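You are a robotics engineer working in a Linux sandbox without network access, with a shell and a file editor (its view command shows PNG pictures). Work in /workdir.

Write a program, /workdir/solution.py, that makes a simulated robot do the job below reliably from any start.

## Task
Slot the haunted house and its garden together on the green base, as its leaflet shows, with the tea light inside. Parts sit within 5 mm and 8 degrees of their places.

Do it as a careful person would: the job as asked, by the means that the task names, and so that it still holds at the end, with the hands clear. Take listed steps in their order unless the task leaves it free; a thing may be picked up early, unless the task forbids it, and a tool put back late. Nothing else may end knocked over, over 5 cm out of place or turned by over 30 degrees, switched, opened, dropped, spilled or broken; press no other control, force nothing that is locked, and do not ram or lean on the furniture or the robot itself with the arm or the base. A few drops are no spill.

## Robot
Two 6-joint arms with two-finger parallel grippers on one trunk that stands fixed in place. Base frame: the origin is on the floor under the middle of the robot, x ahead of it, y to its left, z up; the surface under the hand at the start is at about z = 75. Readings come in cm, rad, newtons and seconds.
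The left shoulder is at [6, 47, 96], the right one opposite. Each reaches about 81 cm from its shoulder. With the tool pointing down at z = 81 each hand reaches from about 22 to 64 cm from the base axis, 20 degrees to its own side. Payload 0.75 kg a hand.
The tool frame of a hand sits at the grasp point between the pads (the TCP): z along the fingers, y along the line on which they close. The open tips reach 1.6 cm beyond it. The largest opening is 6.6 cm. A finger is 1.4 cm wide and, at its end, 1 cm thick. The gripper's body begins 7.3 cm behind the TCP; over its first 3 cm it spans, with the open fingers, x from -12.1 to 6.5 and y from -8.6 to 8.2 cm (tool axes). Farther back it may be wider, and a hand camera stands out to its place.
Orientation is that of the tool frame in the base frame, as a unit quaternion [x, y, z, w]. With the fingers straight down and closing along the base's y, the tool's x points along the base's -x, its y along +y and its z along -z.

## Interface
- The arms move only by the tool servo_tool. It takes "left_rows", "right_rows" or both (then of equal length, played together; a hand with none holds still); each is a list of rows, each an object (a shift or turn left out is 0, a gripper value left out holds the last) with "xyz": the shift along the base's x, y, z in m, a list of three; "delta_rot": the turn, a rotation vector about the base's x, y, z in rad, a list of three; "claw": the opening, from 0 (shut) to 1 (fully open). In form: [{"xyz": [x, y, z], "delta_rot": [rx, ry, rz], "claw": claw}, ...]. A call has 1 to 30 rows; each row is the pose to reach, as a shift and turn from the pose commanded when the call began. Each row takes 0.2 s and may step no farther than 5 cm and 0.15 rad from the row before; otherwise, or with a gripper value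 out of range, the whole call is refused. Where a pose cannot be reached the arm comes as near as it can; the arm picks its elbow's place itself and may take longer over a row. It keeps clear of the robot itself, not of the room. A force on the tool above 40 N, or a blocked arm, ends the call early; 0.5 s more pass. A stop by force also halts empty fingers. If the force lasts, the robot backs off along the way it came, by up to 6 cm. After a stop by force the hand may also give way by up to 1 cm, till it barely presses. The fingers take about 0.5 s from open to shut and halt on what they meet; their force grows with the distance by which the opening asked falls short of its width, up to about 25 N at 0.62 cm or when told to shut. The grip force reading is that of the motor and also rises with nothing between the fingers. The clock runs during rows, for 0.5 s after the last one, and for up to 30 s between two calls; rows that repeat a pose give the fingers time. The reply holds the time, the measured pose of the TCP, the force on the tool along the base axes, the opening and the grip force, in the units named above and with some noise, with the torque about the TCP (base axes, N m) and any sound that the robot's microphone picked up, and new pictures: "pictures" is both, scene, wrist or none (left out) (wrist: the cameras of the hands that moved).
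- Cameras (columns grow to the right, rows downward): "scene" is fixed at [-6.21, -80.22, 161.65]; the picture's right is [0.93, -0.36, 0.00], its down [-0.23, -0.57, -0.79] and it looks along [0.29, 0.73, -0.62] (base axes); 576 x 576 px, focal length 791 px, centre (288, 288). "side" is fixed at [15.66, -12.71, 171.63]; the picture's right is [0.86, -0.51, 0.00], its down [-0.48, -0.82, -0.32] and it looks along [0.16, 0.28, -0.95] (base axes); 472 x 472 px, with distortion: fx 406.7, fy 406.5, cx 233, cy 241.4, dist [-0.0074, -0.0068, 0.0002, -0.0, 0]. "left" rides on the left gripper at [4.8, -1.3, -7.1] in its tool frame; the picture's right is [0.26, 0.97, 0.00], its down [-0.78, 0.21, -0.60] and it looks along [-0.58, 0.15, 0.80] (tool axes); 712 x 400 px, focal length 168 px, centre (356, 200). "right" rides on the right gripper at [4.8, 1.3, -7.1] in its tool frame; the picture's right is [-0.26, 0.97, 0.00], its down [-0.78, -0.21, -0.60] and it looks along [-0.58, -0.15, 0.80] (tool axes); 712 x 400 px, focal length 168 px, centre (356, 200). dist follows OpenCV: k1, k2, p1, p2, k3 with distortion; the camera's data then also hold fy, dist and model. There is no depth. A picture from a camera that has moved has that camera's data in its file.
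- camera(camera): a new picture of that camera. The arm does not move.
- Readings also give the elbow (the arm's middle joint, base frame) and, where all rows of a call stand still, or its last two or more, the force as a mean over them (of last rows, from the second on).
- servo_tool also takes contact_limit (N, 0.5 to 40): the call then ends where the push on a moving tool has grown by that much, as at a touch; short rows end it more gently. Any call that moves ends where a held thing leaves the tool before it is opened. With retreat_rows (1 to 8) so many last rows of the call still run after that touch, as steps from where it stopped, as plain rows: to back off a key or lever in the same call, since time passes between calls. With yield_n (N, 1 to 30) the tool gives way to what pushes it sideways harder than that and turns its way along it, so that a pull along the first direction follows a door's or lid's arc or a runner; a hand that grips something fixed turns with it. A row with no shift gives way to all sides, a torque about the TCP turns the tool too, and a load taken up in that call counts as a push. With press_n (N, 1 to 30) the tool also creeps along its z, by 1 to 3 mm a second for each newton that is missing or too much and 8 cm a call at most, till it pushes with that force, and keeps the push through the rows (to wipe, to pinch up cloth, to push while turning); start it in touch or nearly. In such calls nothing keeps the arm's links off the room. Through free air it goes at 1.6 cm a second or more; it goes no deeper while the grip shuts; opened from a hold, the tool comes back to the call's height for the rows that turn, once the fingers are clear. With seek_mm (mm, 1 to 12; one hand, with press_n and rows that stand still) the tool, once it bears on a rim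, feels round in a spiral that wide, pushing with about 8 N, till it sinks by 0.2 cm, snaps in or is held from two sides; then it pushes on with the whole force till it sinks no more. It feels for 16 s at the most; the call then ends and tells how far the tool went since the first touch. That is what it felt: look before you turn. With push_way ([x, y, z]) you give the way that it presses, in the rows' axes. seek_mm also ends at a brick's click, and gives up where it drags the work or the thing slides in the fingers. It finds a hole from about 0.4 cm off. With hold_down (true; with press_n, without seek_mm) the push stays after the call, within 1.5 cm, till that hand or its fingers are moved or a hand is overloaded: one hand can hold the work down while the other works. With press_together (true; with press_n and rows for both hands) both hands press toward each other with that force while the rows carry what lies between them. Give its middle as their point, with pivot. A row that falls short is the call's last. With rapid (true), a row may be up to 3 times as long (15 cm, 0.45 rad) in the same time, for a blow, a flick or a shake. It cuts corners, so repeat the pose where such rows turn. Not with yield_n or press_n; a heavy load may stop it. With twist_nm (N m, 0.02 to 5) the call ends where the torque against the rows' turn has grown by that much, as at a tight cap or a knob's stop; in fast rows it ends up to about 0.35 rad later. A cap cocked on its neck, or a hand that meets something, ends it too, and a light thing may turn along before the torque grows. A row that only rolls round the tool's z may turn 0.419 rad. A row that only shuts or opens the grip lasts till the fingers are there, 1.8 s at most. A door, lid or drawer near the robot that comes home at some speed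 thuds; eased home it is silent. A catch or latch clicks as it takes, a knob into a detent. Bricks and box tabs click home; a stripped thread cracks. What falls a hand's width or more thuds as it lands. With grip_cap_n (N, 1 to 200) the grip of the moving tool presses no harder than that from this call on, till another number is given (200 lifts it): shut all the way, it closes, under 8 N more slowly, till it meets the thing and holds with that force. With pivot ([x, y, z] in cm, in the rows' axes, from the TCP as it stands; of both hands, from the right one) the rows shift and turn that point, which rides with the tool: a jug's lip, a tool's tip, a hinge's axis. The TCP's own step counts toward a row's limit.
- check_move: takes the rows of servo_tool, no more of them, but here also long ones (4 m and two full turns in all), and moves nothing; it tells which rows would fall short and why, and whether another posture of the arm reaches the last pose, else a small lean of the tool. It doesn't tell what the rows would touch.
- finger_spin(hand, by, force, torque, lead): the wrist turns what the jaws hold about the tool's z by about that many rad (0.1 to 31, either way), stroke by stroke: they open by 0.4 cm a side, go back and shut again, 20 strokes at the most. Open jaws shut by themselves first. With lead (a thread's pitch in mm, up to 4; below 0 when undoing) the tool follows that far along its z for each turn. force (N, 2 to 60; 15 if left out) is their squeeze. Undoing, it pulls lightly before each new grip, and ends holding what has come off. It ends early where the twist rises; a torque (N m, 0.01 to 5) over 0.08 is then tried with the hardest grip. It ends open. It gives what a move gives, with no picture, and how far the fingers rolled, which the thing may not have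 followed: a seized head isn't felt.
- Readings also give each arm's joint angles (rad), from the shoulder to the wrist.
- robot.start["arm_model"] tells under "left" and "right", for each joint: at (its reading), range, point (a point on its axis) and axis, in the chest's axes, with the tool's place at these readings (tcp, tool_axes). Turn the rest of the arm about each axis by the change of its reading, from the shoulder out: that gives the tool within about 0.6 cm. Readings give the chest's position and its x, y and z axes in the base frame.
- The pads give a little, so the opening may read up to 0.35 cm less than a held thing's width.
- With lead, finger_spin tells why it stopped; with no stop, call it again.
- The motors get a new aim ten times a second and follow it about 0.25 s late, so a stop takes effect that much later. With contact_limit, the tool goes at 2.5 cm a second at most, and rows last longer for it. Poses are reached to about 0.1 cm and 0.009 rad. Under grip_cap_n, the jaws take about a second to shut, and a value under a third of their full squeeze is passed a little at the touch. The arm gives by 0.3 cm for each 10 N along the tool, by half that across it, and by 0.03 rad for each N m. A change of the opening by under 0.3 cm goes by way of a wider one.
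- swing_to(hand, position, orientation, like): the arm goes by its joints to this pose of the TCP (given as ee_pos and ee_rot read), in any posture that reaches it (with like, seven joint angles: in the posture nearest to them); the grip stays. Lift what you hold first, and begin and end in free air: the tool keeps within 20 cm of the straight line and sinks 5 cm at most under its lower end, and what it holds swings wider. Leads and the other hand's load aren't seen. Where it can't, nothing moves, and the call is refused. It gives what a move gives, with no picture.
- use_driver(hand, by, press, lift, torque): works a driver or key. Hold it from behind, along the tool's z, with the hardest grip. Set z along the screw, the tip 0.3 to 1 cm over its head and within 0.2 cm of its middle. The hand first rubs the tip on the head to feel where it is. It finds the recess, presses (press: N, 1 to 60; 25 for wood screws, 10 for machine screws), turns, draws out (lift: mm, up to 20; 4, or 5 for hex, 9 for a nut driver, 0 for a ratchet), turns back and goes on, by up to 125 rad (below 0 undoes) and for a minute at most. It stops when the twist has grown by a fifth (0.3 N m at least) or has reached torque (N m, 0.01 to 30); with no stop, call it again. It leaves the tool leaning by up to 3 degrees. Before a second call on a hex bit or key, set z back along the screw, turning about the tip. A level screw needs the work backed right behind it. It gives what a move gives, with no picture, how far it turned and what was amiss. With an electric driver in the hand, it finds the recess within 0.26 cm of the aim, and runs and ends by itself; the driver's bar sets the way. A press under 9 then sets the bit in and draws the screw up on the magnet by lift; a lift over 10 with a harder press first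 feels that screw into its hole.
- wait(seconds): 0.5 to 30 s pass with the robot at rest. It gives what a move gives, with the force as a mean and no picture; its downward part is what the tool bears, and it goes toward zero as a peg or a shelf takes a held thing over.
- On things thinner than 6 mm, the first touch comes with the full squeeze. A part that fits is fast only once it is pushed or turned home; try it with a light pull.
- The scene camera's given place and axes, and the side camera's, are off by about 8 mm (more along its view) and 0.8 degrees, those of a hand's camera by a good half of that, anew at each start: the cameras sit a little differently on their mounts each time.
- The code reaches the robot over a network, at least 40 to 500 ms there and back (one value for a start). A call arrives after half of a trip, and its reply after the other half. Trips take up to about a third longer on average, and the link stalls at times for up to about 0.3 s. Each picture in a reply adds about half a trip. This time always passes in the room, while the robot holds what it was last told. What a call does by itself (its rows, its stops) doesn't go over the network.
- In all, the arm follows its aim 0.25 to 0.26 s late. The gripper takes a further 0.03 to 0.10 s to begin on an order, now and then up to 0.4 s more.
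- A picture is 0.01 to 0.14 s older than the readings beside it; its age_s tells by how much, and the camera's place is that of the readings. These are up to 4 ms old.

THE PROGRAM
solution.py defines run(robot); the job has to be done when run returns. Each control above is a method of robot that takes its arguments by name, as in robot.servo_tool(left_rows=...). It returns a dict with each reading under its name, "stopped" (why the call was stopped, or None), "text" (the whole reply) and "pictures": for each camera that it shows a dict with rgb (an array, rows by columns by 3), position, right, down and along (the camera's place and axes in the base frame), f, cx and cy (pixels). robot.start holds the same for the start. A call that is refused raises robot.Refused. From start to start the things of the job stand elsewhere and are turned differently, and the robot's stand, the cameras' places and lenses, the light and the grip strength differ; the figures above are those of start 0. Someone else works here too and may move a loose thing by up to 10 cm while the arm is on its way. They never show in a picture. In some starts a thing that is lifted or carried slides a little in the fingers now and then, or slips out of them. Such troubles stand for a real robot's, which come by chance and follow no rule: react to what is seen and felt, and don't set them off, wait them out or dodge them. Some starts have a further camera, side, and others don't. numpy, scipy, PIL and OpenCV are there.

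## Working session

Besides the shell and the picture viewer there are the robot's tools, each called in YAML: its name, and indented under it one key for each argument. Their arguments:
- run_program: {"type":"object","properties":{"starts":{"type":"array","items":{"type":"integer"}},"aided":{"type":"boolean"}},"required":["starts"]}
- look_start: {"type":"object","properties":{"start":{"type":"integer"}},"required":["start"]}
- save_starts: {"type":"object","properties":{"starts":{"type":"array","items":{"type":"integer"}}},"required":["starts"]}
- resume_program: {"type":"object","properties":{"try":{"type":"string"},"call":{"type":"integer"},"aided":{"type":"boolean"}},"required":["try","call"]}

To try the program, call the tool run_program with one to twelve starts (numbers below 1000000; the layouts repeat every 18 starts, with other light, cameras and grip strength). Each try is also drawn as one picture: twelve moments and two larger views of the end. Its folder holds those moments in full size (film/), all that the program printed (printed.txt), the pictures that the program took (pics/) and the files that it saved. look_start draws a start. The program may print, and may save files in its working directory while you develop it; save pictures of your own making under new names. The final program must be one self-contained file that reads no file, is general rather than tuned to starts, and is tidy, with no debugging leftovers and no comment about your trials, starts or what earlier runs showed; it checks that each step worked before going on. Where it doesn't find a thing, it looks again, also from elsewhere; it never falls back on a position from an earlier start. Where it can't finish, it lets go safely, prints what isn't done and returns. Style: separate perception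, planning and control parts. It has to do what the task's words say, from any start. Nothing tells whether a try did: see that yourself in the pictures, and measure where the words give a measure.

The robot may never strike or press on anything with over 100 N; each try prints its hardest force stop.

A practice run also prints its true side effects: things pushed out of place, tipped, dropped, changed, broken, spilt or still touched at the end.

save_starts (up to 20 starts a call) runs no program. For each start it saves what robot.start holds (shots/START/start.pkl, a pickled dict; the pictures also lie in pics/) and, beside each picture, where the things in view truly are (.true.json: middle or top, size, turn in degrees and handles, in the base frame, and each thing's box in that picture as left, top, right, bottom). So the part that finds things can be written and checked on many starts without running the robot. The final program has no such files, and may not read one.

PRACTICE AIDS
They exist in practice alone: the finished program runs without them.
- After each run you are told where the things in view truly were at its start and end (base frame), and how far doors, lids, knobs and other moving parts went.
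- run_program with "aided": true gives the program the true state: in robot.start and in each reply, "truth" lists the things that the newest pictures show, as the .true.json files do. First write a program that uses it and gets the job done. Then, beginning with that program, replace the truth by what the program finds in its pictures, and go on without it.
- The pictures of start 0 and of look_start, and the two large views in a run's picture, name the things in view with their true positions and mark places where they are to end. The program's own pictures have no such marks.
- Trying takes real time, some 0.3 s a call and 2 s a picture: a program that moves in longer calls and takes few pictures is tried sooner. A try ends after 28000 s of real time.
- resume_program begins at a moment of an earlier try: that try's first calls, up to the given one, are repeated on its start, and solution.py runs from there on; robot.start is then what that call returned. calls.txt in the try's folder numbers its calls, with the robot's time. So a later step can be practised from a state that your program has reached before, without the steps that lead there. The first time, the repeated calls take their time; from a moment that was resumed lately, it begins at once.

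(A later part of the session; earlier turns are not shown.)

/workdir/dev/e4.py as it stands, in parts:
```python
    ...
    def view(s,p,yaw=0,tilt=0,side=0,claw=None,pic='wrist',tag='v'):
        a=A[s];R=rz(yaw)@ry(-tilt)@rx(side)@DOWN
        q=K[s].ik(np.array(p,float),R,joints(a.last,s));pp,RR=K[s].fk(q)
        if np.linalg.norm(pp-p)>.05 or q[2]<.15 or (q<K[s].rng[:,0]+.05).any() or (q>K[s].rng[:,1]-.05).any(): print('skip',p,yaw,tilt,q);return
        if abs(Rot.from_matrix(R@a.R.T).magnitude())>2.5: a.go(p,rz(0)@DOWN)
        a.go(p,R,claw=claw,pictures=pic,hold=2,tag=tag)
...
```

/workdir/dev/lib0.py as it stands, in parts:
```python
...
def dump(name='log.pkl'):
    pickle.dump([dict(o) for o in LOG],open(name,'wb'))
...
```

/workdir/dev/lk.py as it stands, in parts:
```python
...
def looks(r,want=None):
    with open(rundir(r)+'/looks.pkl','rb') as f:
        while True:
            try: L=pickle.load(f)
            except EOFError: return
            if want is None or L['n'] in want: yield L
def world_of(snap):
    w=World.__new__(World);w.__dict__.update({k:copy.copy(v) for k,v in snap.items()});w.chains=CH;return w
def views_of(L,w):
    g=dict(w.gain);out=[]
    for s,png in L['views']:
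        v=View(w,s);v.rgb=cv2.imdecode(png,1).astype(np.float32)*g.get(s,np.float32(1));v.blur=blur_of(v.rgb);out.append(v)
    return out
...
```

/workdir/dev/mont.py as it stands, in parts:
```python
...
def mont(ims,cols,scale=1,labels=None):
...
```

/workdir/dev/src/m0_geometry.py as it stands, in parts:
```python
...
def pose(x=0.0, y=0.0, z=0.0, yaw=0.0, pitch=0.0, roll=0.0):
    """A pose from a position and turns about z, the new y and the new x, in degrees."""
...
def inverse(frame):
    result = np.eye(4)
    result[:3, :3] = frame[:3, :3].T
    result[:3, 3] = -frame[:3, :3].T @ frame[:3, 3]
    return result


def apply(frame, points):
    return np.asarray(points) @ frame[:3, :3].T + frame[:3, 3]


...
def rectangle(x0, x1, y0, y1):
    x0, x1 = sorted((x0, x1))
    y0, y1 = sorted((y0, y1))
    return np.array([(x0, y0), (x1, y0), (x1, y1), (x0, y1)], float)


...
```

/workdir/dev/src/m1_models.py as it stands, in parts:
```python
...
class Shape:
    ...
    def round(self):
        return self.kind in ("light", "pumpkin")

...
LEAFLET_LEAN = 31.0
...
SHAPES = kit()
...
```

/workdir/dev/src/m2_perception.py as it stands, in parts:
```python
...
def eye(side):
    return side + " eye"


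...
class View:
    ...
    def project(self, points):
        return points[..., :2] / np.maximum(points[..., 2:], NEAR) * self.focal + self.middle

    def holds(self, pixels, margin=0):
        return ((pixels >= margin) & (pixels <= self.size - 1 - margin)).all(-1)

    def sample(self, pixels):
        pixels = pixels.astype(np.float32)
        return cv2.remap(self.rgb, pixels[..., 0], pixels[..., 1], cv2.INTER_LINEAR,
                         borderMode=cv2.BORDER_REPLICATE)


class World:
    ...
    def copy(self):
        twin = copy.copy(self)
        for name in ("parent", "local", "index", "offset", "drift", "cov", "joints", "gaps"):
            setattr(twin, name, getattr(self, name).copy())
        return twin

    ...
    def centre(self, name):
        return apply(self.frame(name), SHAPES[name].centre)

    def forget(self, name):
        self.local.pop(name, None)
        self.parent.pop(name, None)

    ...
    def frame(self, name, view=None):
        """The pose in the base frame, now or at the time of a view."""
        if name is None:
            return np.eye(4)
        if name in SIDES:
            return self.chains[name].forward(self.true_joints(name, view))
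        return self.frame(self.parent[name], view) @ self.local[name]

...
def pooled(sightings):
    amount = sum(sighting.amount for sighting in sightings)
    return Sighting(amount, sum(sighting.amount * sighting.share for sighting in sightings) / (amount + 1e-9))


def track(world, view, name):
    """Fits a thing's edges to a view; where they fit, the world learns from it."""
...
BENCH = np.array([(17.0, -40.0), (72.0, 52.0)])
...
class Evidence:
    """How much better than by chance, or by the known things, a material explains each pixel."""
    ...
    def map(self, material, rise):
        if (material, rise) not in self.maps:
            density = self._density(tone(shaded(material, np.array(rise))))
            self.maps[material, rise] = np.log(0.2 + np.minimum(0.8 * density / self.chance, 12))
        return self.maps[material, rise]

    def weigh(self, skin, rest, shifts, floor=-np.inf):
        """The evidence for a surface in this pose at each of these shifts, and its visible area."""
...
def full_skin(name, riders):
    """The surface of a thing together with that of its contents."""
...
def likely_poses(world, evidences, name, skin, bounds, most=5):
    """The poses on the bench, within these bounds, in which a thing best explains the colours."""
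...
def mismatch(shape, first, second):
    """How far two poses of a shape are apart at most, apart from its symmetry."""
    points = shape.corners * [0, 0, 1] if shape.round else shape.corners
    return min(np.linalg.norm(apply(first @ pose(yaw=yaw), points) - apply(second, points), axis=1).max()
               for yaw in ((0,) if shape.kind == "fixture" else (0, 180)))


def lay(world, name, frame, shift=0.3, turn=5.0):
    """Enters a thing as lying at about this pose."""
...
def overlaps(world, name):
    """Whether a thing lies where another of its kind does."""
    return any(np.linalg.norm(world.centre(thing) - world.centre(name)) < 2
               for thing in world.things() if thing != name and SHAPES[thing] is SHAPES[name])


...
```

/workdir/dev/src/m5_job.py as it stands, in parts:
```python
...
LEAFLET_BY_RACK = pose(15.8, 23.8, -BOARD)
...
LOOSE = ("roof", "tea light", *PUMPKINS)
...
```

View /workdir/dev/a.png

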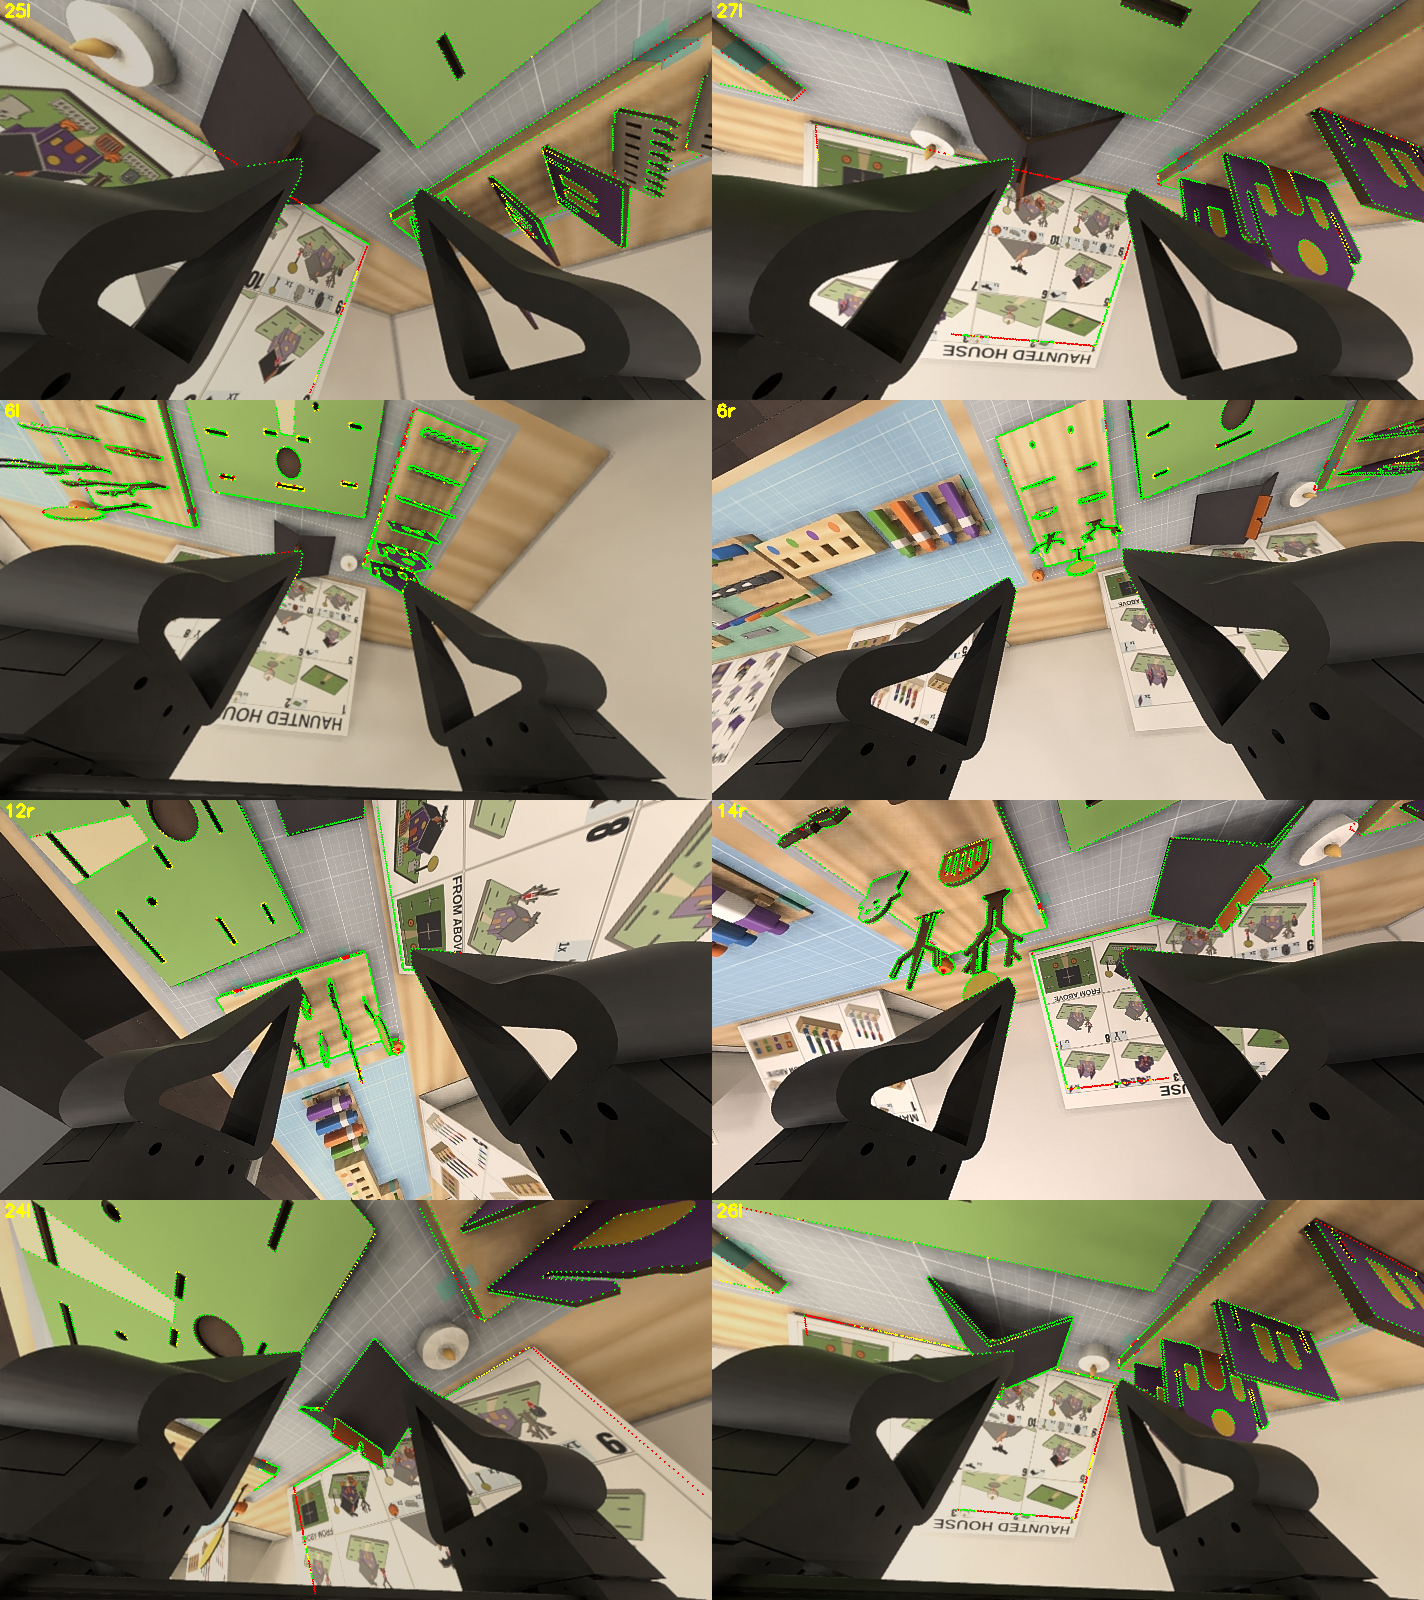

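```bash
cd /workdir && cat > dev/fb.py <<'E'
"""finder diagnosis: fb.py run n,n name"""
import sys;sys.path.insert(0,'dev')
from lk import *
def load(run,ns):
    Ls=list(looks(run,ns));w=world_of(Ls[-1]['after']);vs=[]
    for L in Ls:
        wl=world_of(L['after']);wl.gain=w.gain;vs+=views_of(L,wl)
    return w,vs
def true_pose(run,name):
    for L in looks(run):
        if L['focus']==name and L['after']['parent'].get(name,1) is None: return world_of(L['after']).frame(name)
def diag(w,views,name,T,around=None):
    shape=SHAPES[name];blank=w.copy();blank.forget(name)
    bounds = BENCH if around is None else np.clip(around[:2] + [[-13], [13]], *BENCH)
    skin=full_skin(name,{});ev=[Evidence(blank,v) for v in views]
    for k,local in enumerate([T]+likely_poses(blank,ev,name,skin,bounds)):
        trial=blank.copy();lay(trial,name,local,np.clip(shape.radius/16,.3,1),12 if shape.round else 4)
        ss=[track(trial,v,name) for v in views]
        for e in ev: e.camera=trial.frame(eye(e.view.side),e.view)
        ta=[e.weigh(skin,trial.frame(name),np.zeros((1,3)))[:,0] for e in ev]
        print('  TRUE' if k==0 else '  cand',local[:3,3],'off %.1f'%mismatch(shape,trial.frame(name),T),[(round(s.amount),round(float(s.share),2)) for s in ss],[tuple(x.round(1).tolist()) for x in ta])
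if __name__=='__main__':
    run,ns,name=sys.argv[1],list(map(int,sys.argv[2].split(','))),sys.argv[3]
    w,vs=load(run,ns);diag(w,vs,name,true_pose(run,name))
E
python3 dev/fb.py 13.25 3,6 "tea light"; echo; python3 dev/fb.py 13.34 25,27 roof; echo; python3 dev/fb.py 13.34 3,6 roof;  echo; python3 dev/fb.py 13.34 55 "tea light"; echo; python3 dev/fb.py 13.23 3,6 "tea light"; echo;  python3 dev/fb.py 13.34 12,14 roof
```

```text
  TRUE [54.63 24.95 75.  ] off 0.2 [(17, 0.88), (0, 0.0), (20, 0.83), (37, 0.83)] [(2.9, 16.3), (0.0, 0.0), (3.1, 15.6), (13.1, 16.2)]
  cand [54.5 25.1 75. ] off 0.3 [(18, 0.88), (0, 0.0), (21, 0.83), (38, 0.84)] [(3.2, 16.2), (0.0, 0.0), (3.3, 15.6), (12.8, 16.2)]
  cand [ 31.7 -22.3  75. ] off 52.5 [(34, 0.06), (24, 0.29), (0, 0.0), (30, 0.31)] [(3.2, 13.3), (10.8, 14.9), (0.0, 0.0), (5.6, 14.8)]
  cand [ 31.1 -20.8  75. ] off 51.4 [(53, 0.13), (23, 0.23), (0, 0.0), (16, 0.14)] [(4.4, 15.7), (10.5, 14.7), (0.0, 0.0), (4.5, 10.6)]

  TRUE [57.34 11.15 79.9 ] off 0.0 [(309, 0.18), (238, 0.09)] [(-38.6, 122.2), (-16.4, 75.4)]
  cand [57.73 14.78 79.89] off 3.9 [(171, 0.53), (250, 0.09)] [(25.8, 110.8), (-8.8, 93.6)]
  cand [61.24 14.07 79.89] off 14.6 [(191, 0.24), (140, 0.18)] [(27.5, 86.3), (-21.8, 115.5)]
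  cand [59.13 15.48 79.89] off 7.3 [(180, 0.17), (231, 0.16)] [(23.8, 92.5), (-41.4, 95.9)]
  cand [61.24 14.78 79.89] off 13.7 [(184, 0.18), (158, 0.15)] [(26.3, 84.9), (-35.6, 120.1)]
  cand [59.84 15.48 79.89] off 10.3 [(177, 0.12), (173, 0.11)] [(25.2, 89.8), (-48.7, 114.8)]

  TRUE [57.34 11.15 79.9 ] off 0.0 [(14, 0.08), (0, 0.0), (50, 0.16), (75, 0.33)] [(4.9, 21.0), (0.0, 0.0), (-31.4, 59.1), (-42.4, 123.9)]
  cand [57.73 14.78 79.89] off 4.5 [(48, 0.88), (0, 0.0), (59, 0.87), (64, 0.88)] [(16.0, 95.3), (0.0, 0.0), (6.1, 77.8), (58.5, 91.3)]
  cand [57.73 15.48 79.89] off 7.9 [(36, 0.29), (0, 0.0), (50, 0.19), (68, 0.23)] [(-32.7, 83.4), (0.0, 0.0), (-17.8, 82.2), (24.3, 127.8)]
  cand [58.43 14.07 79.89] off 8.5 [(31, 0.17), (0, 0.0), (50, 0.26), (57, 0.28)] [(-19.8, 52.4), (0.0, 0.0), (-13.2, 62.8), (23.5, 118.2)]
  cand [57.03 14.78 79.89] off 6.5 [(27, 0.31), (0, 0.0), (58, 0.25), (90, 0.35)] [(-1.3, 74.7), (0.0, 0.0), (-6.5, 76.4), (0.7, 130.1)]
  cand [58.43 14.07 79.89] off 13.4 [(26, 0.11), (0, 0.0), (51, 0.28), (53, 0.12)] [(-18.3, 52.8), (0.0, 0.0), (-8.9, 60.0), (-16.0, 119.0)]

  TRUE [61.51  4.63 75.03] off 0.1 [(71, 0.59)] [(3.0, 12.5)]
  cand [58.4  2.3 75. ] off 3.9 [(49, 0.39)] [(9.7, 8.0)]
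  cand [60.5 -0.7 75. ] off 5.4 [(43, 0.27)] [(9.3, 8.9)]
  cand [59.6  2.  75. ] off 3.3 [(64, 0.33)] [(9.3, 11.6)]

  TRUE [57.67  0.86 75.  ] off 0.2 [(0, 0.0), (0, 0.0), (2, 0.0), (26, 0.86)] [(0.0, 0.0), (0.0, 0.0), (1.3, 1.7), (14.2, 16.0)]
  cand [ 35.3 -22.   75. ] off 32.0 [(41, 0.09), (24, 0.18), (0, 0.0), (34, 0.16)] [(7.7, 16.0), (9.6, 15.2), (0.0, 0.0), (5.1, 15.1)]

  TRUE [57.34 11.15 79.9 ] off 0.0 [(154, 0.22), (221, 0.17)] [(-65.7, 147.8), (-27.9, 133.7)]
  cand [59.84 14.78 79.89] off 4.4 [(122, 0.89), (205, 0.86)] [(66.7, 125.1), (85.0, 131.5)]
  cand [57.73 14.78 79.89] off 4.6 [(133, 0.4), (211, 0.85)] [(49.7, 122.7), (87.3, 131.5)]
  cand [59.84 14.07 79.89] off 8.2 [(139, 0.16), (183, 0.23)] [(14.5, 136.0), (54.3, 138.1)]
  cand [57.03 14.78 79.89] off 4.5 [(140, 0.37), (185, 0.32)] [(15.3, 140.4), (44.2, 127.1)]
  cand [61.24 14.78 79.89] off 4.4 [(129, 0.89), (212, 0.86)] [(62.4, 123.9), (86.0, 131.5)]
```

```bash
cd /workdir && cat > dev/fb2.py <<'E'
"""collect finder candidates: fb2.py out run..."""
import sys;sys.path.insert(0,'dev')
from lk import *
rows=[];rng=np.random.default_rng(0)
for run in sys.argv[2:]:
    Ls=list(looks(run));first={}
    for L in Ls:
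        f=L['focus']
        if f in LOOSE and f not in first and L['after']['parent'].get(f,1) is None: first[f]=(L['n'],world_of(L['after']).frame(f))
    for name,(n0,T0) in first.items():
        cand=[L for L in Ls[1:] if L['n']<=n0+8 and L['after']['parent'].get(name) is None]
        pick=cand[:4]+[cand[i] for i in rng.permutation(len(cand))[:5]]+cand[-2:]
        for L in {L['n']:L for L in pick}.values():
            w=world_of(L['after']);T=w.frame(name) if name in w.local else T0
            shape=SHAPES[name];blank=w.copy();blank.forget(name);views=views_of(L,w)
            skin=full_skin(name,{});ev=[Evidence(blank,v) for v in views]
            for k,local in enumerate([T]+likely_poses(blank,ev,name,skin,BENCH)):
                trial=blank.copy();lay(trial,name,local,np.clip(shape.radius/16,.3,1),12 if shape.round else 4)
                ss=[track(trial,v,name) for v in views]
                for e in ev: e.camera=trial.frame(eye(e.view.side),e.view)
                ta=sum(e.weigh(skin,trial.frame(name),np.zeros((1,3)))[:,0] for e in ev)
                amount=pooled(ss).amount;matched=sum(s.amount*s.share for s in ss if s)
                rows.append(dict(run=run,n=L['n'],name=name,k=k,off=mismatch(shape,trial.frame(name),T),dist=np.linalg.norm(trial.centre(name)-apply(T,shape.centre)),amount=amount,matched=matched,share=pooled(ss).share,total=ta[0],area=ta[1],overlap=overlaps(trial,name),at=trial.centre(name)))
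    pickle.dump(rows,open(sys.argv[1],'wb'))
E
(python3 dev/fb2.py dev/fb_a.pkl 13.18 13.21 13.23 11.19 > dev/o1.txt 2>&1 &); time python3 dev/fb2.py dev/fb_b.pkl 13.25 13.29 13.34 11.24; sleep 10; cat dev/o1.txt
```

```text
real	2m34.050s
user	2m32.021s
sys	0m1.429s
```

```bash
cd /workdir && cat > dev/fb3.py <<'E'
import pickle,numpy as np
R=pickle.load(open('dev/fb_a.pkl','rb'))+pickle.load(open('dev/fb_b.pkl','rb'))
rad={'roof':8.4,'tea light':2.7,'pumpkin':2.1}
for kind in rad:
    S=[r for r in R if kind in r['name'] and r['amount']>0 and not r['overlap']]
    for r in S: r['m']=r['matched']/r['amount'];r['c']=r['total']/max(r['area'],1e-6)
    T=[r for r in S if r['k']==0 and r['matched']>4*rad[kind]];F=[r for r in S if r['dist']>1.5 and r['matched']>4*rad[kind]]
    print(kind,len(S),'true',len(T),'false',len(F))
    print(' true  ',sorted((round(float(r['m']),2),round(float(r['c']),2),round(r['amount'])) for r in T if r['m']<.62 or r['c']<.4))
    print(' false ',sorted([(round(float(r['m']),2),round(float(r['c']),2),round(r['amount']),r['run'],r['n'],round(float(r['dist']),1)) for r in F],reverse=True)[:25])
    print(' true unmatched',[(round(float(r['share']),2),round(r['amount']),r['run'],r['n']) for r in S if r['k']==0 and r['amount']>25 and r['matched']==0])
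    by={}
    for r in S: by.setdefault((r['run'],r['n'],r['name']),[]).append(r)
    miss=[(k,round(v[0]['amount']),round(float(v[0]['c']),2)) for k,v in by.items() if v[0]['k']==0 and v[0]['m']>.6 and v[0]['amount']>25 and not any(r['k'] and r['dist']<.6 and r['m']>.5 for r in v)]
    print(' not proposed',len(miss),'of',len(by),miss)
E
python3 dev/fb3.py
```

```text
roof 348 true 52 false 14
 true   [(0.18, 0.17, 334), (0.51, -0.51, 118), (0.59, -0.58, 102), (0.76, 0.23, 45), (0.8, 0.01, 105), (0.8, 0.08, 124), (0.81, 0.38, 201), (0.82, 0.19, 262), (0.82, 0.19, 321), (0.83, 0.28, 260), (0.84, 0.32, 241), (0.85, 0.34, 257), (0.86, 0.22, 86), (0.86, 0.38, 40), (0.87, 0.17, 281), (0.87, 0.23, 79), (0.88, 0.04, 58), (0.88, 0.23, 289), (0.88, 0.4, 198), (0.89, 0.1, 77), (0.89, 0.11, 97), (0.9, 0.28, 48)]
 false  [(0.9, 0.68, 123, '13.34', 12, 4.5), (0.89, 0.7, 125, '13.34', 12, 4.4), (0.89, 0.67, 125, '13.34', 12, 4.5), (0.89, 0.34, 82, '11.24', 157, 5.2), (0.89, 0.32, 86, '11.24', 157, 5.2), (0.87, 0.38, 120, '13.34', 6, 4.4), (0.86, -0.03, 152, '13.34', 64, 3.6), (0.84, 0.38, 228, '11.24', 98, 5.3), (0.84, 0.34, 298, '13.34', 159, 3.8), (0.83, 0.36, 313, '13.34', 159, 3.8), (0.77, 0.31, 239, '11.24', 98, 5.3), (0.48, 0.36, 92, '13.23', 12, 1.9), (0.44, 0.17, 212, '11.24', 168, 2.0), (0.43, 0.53, 79, '11.19', 60, 44.3)]
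 true unmatched [(0.26, 124, '13.34', 6), (0.44, 29, '13.34', 8), (0.1, 168, '13.34', 12), (0.12, 204, '13.34', 64), (0.1, 237, '13.34', 159), (0.1, 210, '13.34', 103), (0.12, 70, '11.24', 157), (0.21, 186, '11.24', 98)]
 not proposed 12 of 71 [(('13.18', 8, 'roof'), 97, 0.11), (('13.18', 11, 'roof'), 77, 0.1), (('13.18', 16, 'roof'), 86, 0.22), (('13.21', 8, 'roof'), 28, 1.25), (('13.21', 150, 'roof'), 58, 0.04), (('13.23', 94, 'roof'), 262, 0.19), (('11.19', 60, 'roof'), 105, 0.01), (('11.19', 225, 'roof'), 317, 0.55), (('13.25', 12, 'roof'), 35, 1.47), (('13.25', 46, 'roof'), 40, 0.38), (('13.25', 161, 'roof'), 35, 0.18), (('13.29', 6, 'roof'), 277, 0.57)]
tea light 134 true 39 false 2
 true   [(0.53, 1.28, 66), (0.58, 1.43, 45), (0.59, 0.2, 73), (0.76, 0.34, 61)]
 false  [(0.81, 0.97, 52, '13.34', 59, 3.8), (0.17, 0.07, 72, '13.29', 35, 30.4)]
 true unmatched [(0.16, 56, '13.34', 59)]
 not proposed 6 of 54 [(('13.18', 8, 'tea light'), 59, 0.67), (('13.18', 11, 'tea light'), 83, 0.49), (('13.29', 6, 'tea light'), 61, 0.34), (('13.29', 35, 'tea light'), 31, 1.63), (('13.29', 31, 'tea light'), 36, 1.56), (('13.34', 52, 'tea light'), 71, 0.52)]
pumpkin 662 true 85 false 74
 true   [(0.46, 1.64, 64), (0.58, 0.87, 31), (0.58, 0.96, 65), (0.62, 1.05, 19), (0.63, 0.35, 31), (0.71, 0.29, 23), (0.75, 0.37, 51), (0.77, 0.36, 42), (0.77, 0.39, 51), (0.79, -0.13, 20)]
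 false  [(0.88, 1.23, 28, '11.24', 10, 21.8), (0.88, 1.23, 28, '11.24', 10, 21.5), (0.88, 1.18, 32, '11.24', 10, 21.8), (0.88, 1.18, 32, '11.24', 10, 21.5), (0.86, 1.77, 42, '11.19', 6, 23.0), (0.85, 1.14, 28, '11.24', 10, 21.8), (0.85, 1.14, 28, '11.24', 10, 21.5), (0.85, 1.08, 21, '13.34', 6, 8.0), (0.84, 1.1, 67, '13.29', 6, 30.1), (0.8, 1.11, 23, '13.23', 6, 15.4), (0.78, 0.94, 68, '13.21', 6, 24.1), (0.77, 1.45, 18, '13.23', 6, 15.4), (0.77, 1.27, 55, '13.21', 8, 24.0), (0.77, 1.27, 55, '13.21', 8, 23.6), (0.77, 1.07, 63, '13.18', 6, 35.7), (0.77, -0.18, 15, '13.23', 456, 1.8), (0.76, 1.72, 44, '11.19', 6, 23.0), (0.76, 0.99, 20, '13.25', 474, 1.5), (0.75, 1.28, 37, '13.25', 6, 29.1), (0.75, 1.18, 19, '13.23', 6, 15.5), (0.75, 1.15, 72, '11.24', 8, 21.7), (0.75, 1.15, 72, '11.24', 8, 21.4), (0.75, 1.02, 23, '13.23', 6, 15.2), (0.74, 1.17, 37, '13.25', 6, 29.3), (0.74, 0.92, 12, '13.23', 430, 2.1)]
 true unmatched [(0.42, 25, '13.21', 60)]
 not proposed 7 of 124 [(('13.18', 6, 'first pumpkin'), 62, 1.01), (('13.18', 252, 'first pumpkin'), 42, 0.36), (('13.25', 470, 'first pumpkin'), 85, 1.16), (('13.29', 6, 'first pumpkin'), 70, 1.09), (('13.29', 6, 'second pumpkin'), 31, 0.35), (('13.29', 412, 'second pumpkin'), 25, 0.79), (('11.24', 6, 'second pumpkin'), 30, 1.61)]
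```

```bash
cd /workdir && cat > dev/s1.py <<'E'
import sys;sys.path.insert(0,'dev')
from lk import *
from collections import Counter
for run in sys.argv[1:]:
    out=[];C=Counter();N=Counter()
    for L in looks(run):
        for name in ('base',*LOOSE,'garden rack','wall rack','leaflet'):
            if L['after']['parent'].get(name,1) is None:
                ss=[s[name] for s in L['seen'] if name in s];a=sum(x for x,_ in ss)
                if a>30:
                    N[name]+=1
                    if max([y for x,y in ss if x>10]+[0])<.42: C[name]+=1;out.append((L['n'],name,ss)) if name not in('leaflet','garden rack','wall rack') else 0
    print(run,{k:(C[k],N[k]) for k in N},out)
E
python3 dev/s1.py 13.18 13.21 13.23 13.25 13.29 13.34 11.24 11.19
```

```text
13.18 {'base': (0, 123), 'garden rack': (0, 115), 'wall rack': (0, 90), 'roof': (0, 25), 'tea light': (0, 2), 'first pumpkin': (0, 43), 'leaflet': (18, 99), 'second pumpkin': (0, 8)} []
13.21 {'base': (0, 108), 'garden rack': (0, 104), 'wall rack': (0, 90), 'tea light': (0, 3), 'leaflet': (6, 83), 'roof': (0, 27), 'second pumpkin': (5, 13), 'first pumpkin': (0, 3)} [(180, 'second pumpkin', [(33, 0.4)]), (186, 'second pumpkin', [(66, 0.21)]), (401, 'second pumpkin', [(71, 0.3)]), (410, 'second pumpkin', [(48, 0.29)]), (428, 'second pumpkin', [(0, 0.0), (31, 0.37)])]
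13.23 {'base': (0, 153), 'garden rack': (1, 148), 'wall rack': (0, 108), 'leaflet': (6, 106), 'first pumpkin': (1, 25), 'roof': (0, 28), 'second pumpkin': (4, 31), 'tea light': (0, 2)} [(221, 'second pumpkin', [(45, 0.28)]), (471, 'second pumpkin', [(81, 0.31)]), (481, 'second pumpkin', [(76, 0.37)]), (576, 'first pumpkin', [(60, 0.37)]), (578, 'second pumpkin', [(41, 0.39)])]
13.25 {'base': (0, 135), 'garden rack': (0, 127), 'wall rack': (0, 108), 'roof': (0, 33), 'first pumpkin': (1, 13), 'second pumpkin': (1, 19), 'leaflet': (6, 107), 'tea light': (0, 2)} [(10, 'second pumpkin', [(53, 0.35)]), (50, 'first pumpkin', [(0, 0.0), (31, 0.19)])]
13.29 {'base': (0, 128), 'garden rack': (0, 122), 'roof': (0, 31), 'first pumpkin': (0, 4), 'wall rack': (1, 103), 'leaflet': (10, 92), 'tea light': (0, 7), 'second pumpkin': (0, 25)} []
13.34 {'base': (0, 159), 'garden rack': (0, 148), 'wall rack': (0, 125), 'first pumpkin': (0, 32), 'second pumpkin': (0, 24), 'leaflet': (17, 125), 'tea light': (2, 6), 'roof': (0, 2)} [(59, 'tea light', [(58, 0.14)]), (61, 'tea light', [(47, 0.07)])]
11.24 {'base': (0, 133), 'garden rack': (0, 116), 'wall rack': (0, 105), 'leaflet': (12, 100), 'roof': (28, 32), 'tea light': (0, 2), 'second pumpkin': (0, 21), 'first pumpkin': (0, 1)} [(12, 'roof', [(127, 0.29)]), (15, 'roof', [(93, 0.3)]), (19, 'roof', [(131, 0.3)]), (22, 'roof', [(29, 0.28), (77, 0.07)]), (25, 'roof', [(58, 0.1)]), (28, 'roof', [(20, 0.17), (61, 0.14)]), (32, 'roof', [(45, 0.17), (76, 0.15)]), (34, 'roof', [(57, 0.02)]), (47, 'roof', [(16, 0.17), (182, 0.12)]), (51, 'roof', [(235, 0.1)]), (58, 'roof', [(23, 0.17), (241, 0.09)]), (61, 'roof', [(15, 0.13), (216, 0.09)]), (65, 'roof', [(242, 0.11)]), (71, 'roof', [(28, 0.15), (276, 0.09)]), (75, 'roof', [(31, 0.09), (174, 0.15)]), (77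, 'roof', [(54, 0.04)]), (86, 'roof', [(19, 0.12), (165, 0.16)]), (90, 'roof', [(208, 0.11)]), (94, 'roof', [(22, 0.16), (219, 0.08)]), (98, 'roof', [(19, 0.14), (170, 0.18)]), (100, 'roof', [(34, 0.07)]), (111, 'roof', [(63, 0.14), (11, 0.22)]), (124, 'roof', [(39, 0.07), (0, 0.0)]), (128, 'roof', [(64, 0.13), (4, 0.32)]), (139, 'roof', [(73, 0.15), (4, 0.05)]), (157, 'roof', [(71, 0.14), (0, 0.0)]), (161, 'roof', [(68, 0.11), (6, 0.18)]), (163, 'roof', [(209, 0.18)])]
11.19 {'base': (2, 176), 'garden rack': (9, 165), 'wall rack': (0, 125), 'leaflet': (12, 117), 'first pumpkin': (0, 36), 'roof': (0, 33), 'second pumpkin': (1, 34), 'tea light': (0, 2)} [(247, 'second pumpkin', [(85, 0.36)]), (772, 'base', [(320, 0.29)]), (780, 'base', [(329, 0.29)])]
```

```bash
cd /workdir && cat > dev/lf.py <<'E'
import sys;sys.path.insert(0,'dev')
from lk import *
ims=[];lab=[]
for run,n,s in (('13.34',14,'r'),('13.34',27,'l'),('13.34',29,'l'),('13.34',266,'r'),('13.25',24,'l'),('13.25',26,'l'),('13.25',14,'r'),('13.25',12,'r')):
    L=next(looks(run,[n]));w=world_of(L['after']);v=[v for v in views_of(L,w) if v.side[0]==s][0]
    F=w.frame('garden rack')@LEAFLET_BY_RACK@pose(pitch=LEAFLET_LEAN)
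    y,z=np.meshgrid(np.arange(25,-25,-.1),np.arange(34,-3,-.1))
    P=apply(inverse(w.frame(eye(v.side),v))@F,np.stack([0*y,y,z],-1));im=v.sample(v.project(P));im[~v.holds(v.project(P))]=0
    im=np.ascontiguousarray(np.clip(im[...,::-1],0,255).astype(np.uint8))
    cv2.rectangle(im,(40,54),(460,340),(0,0,255),1);ims.append(im);lab.append(f'{run} {n}')
cv2.imwrite('dev/a.png',mont(ims,3,1,lab))
E
python3 dev/lf.py
```

```text
(no output)
```

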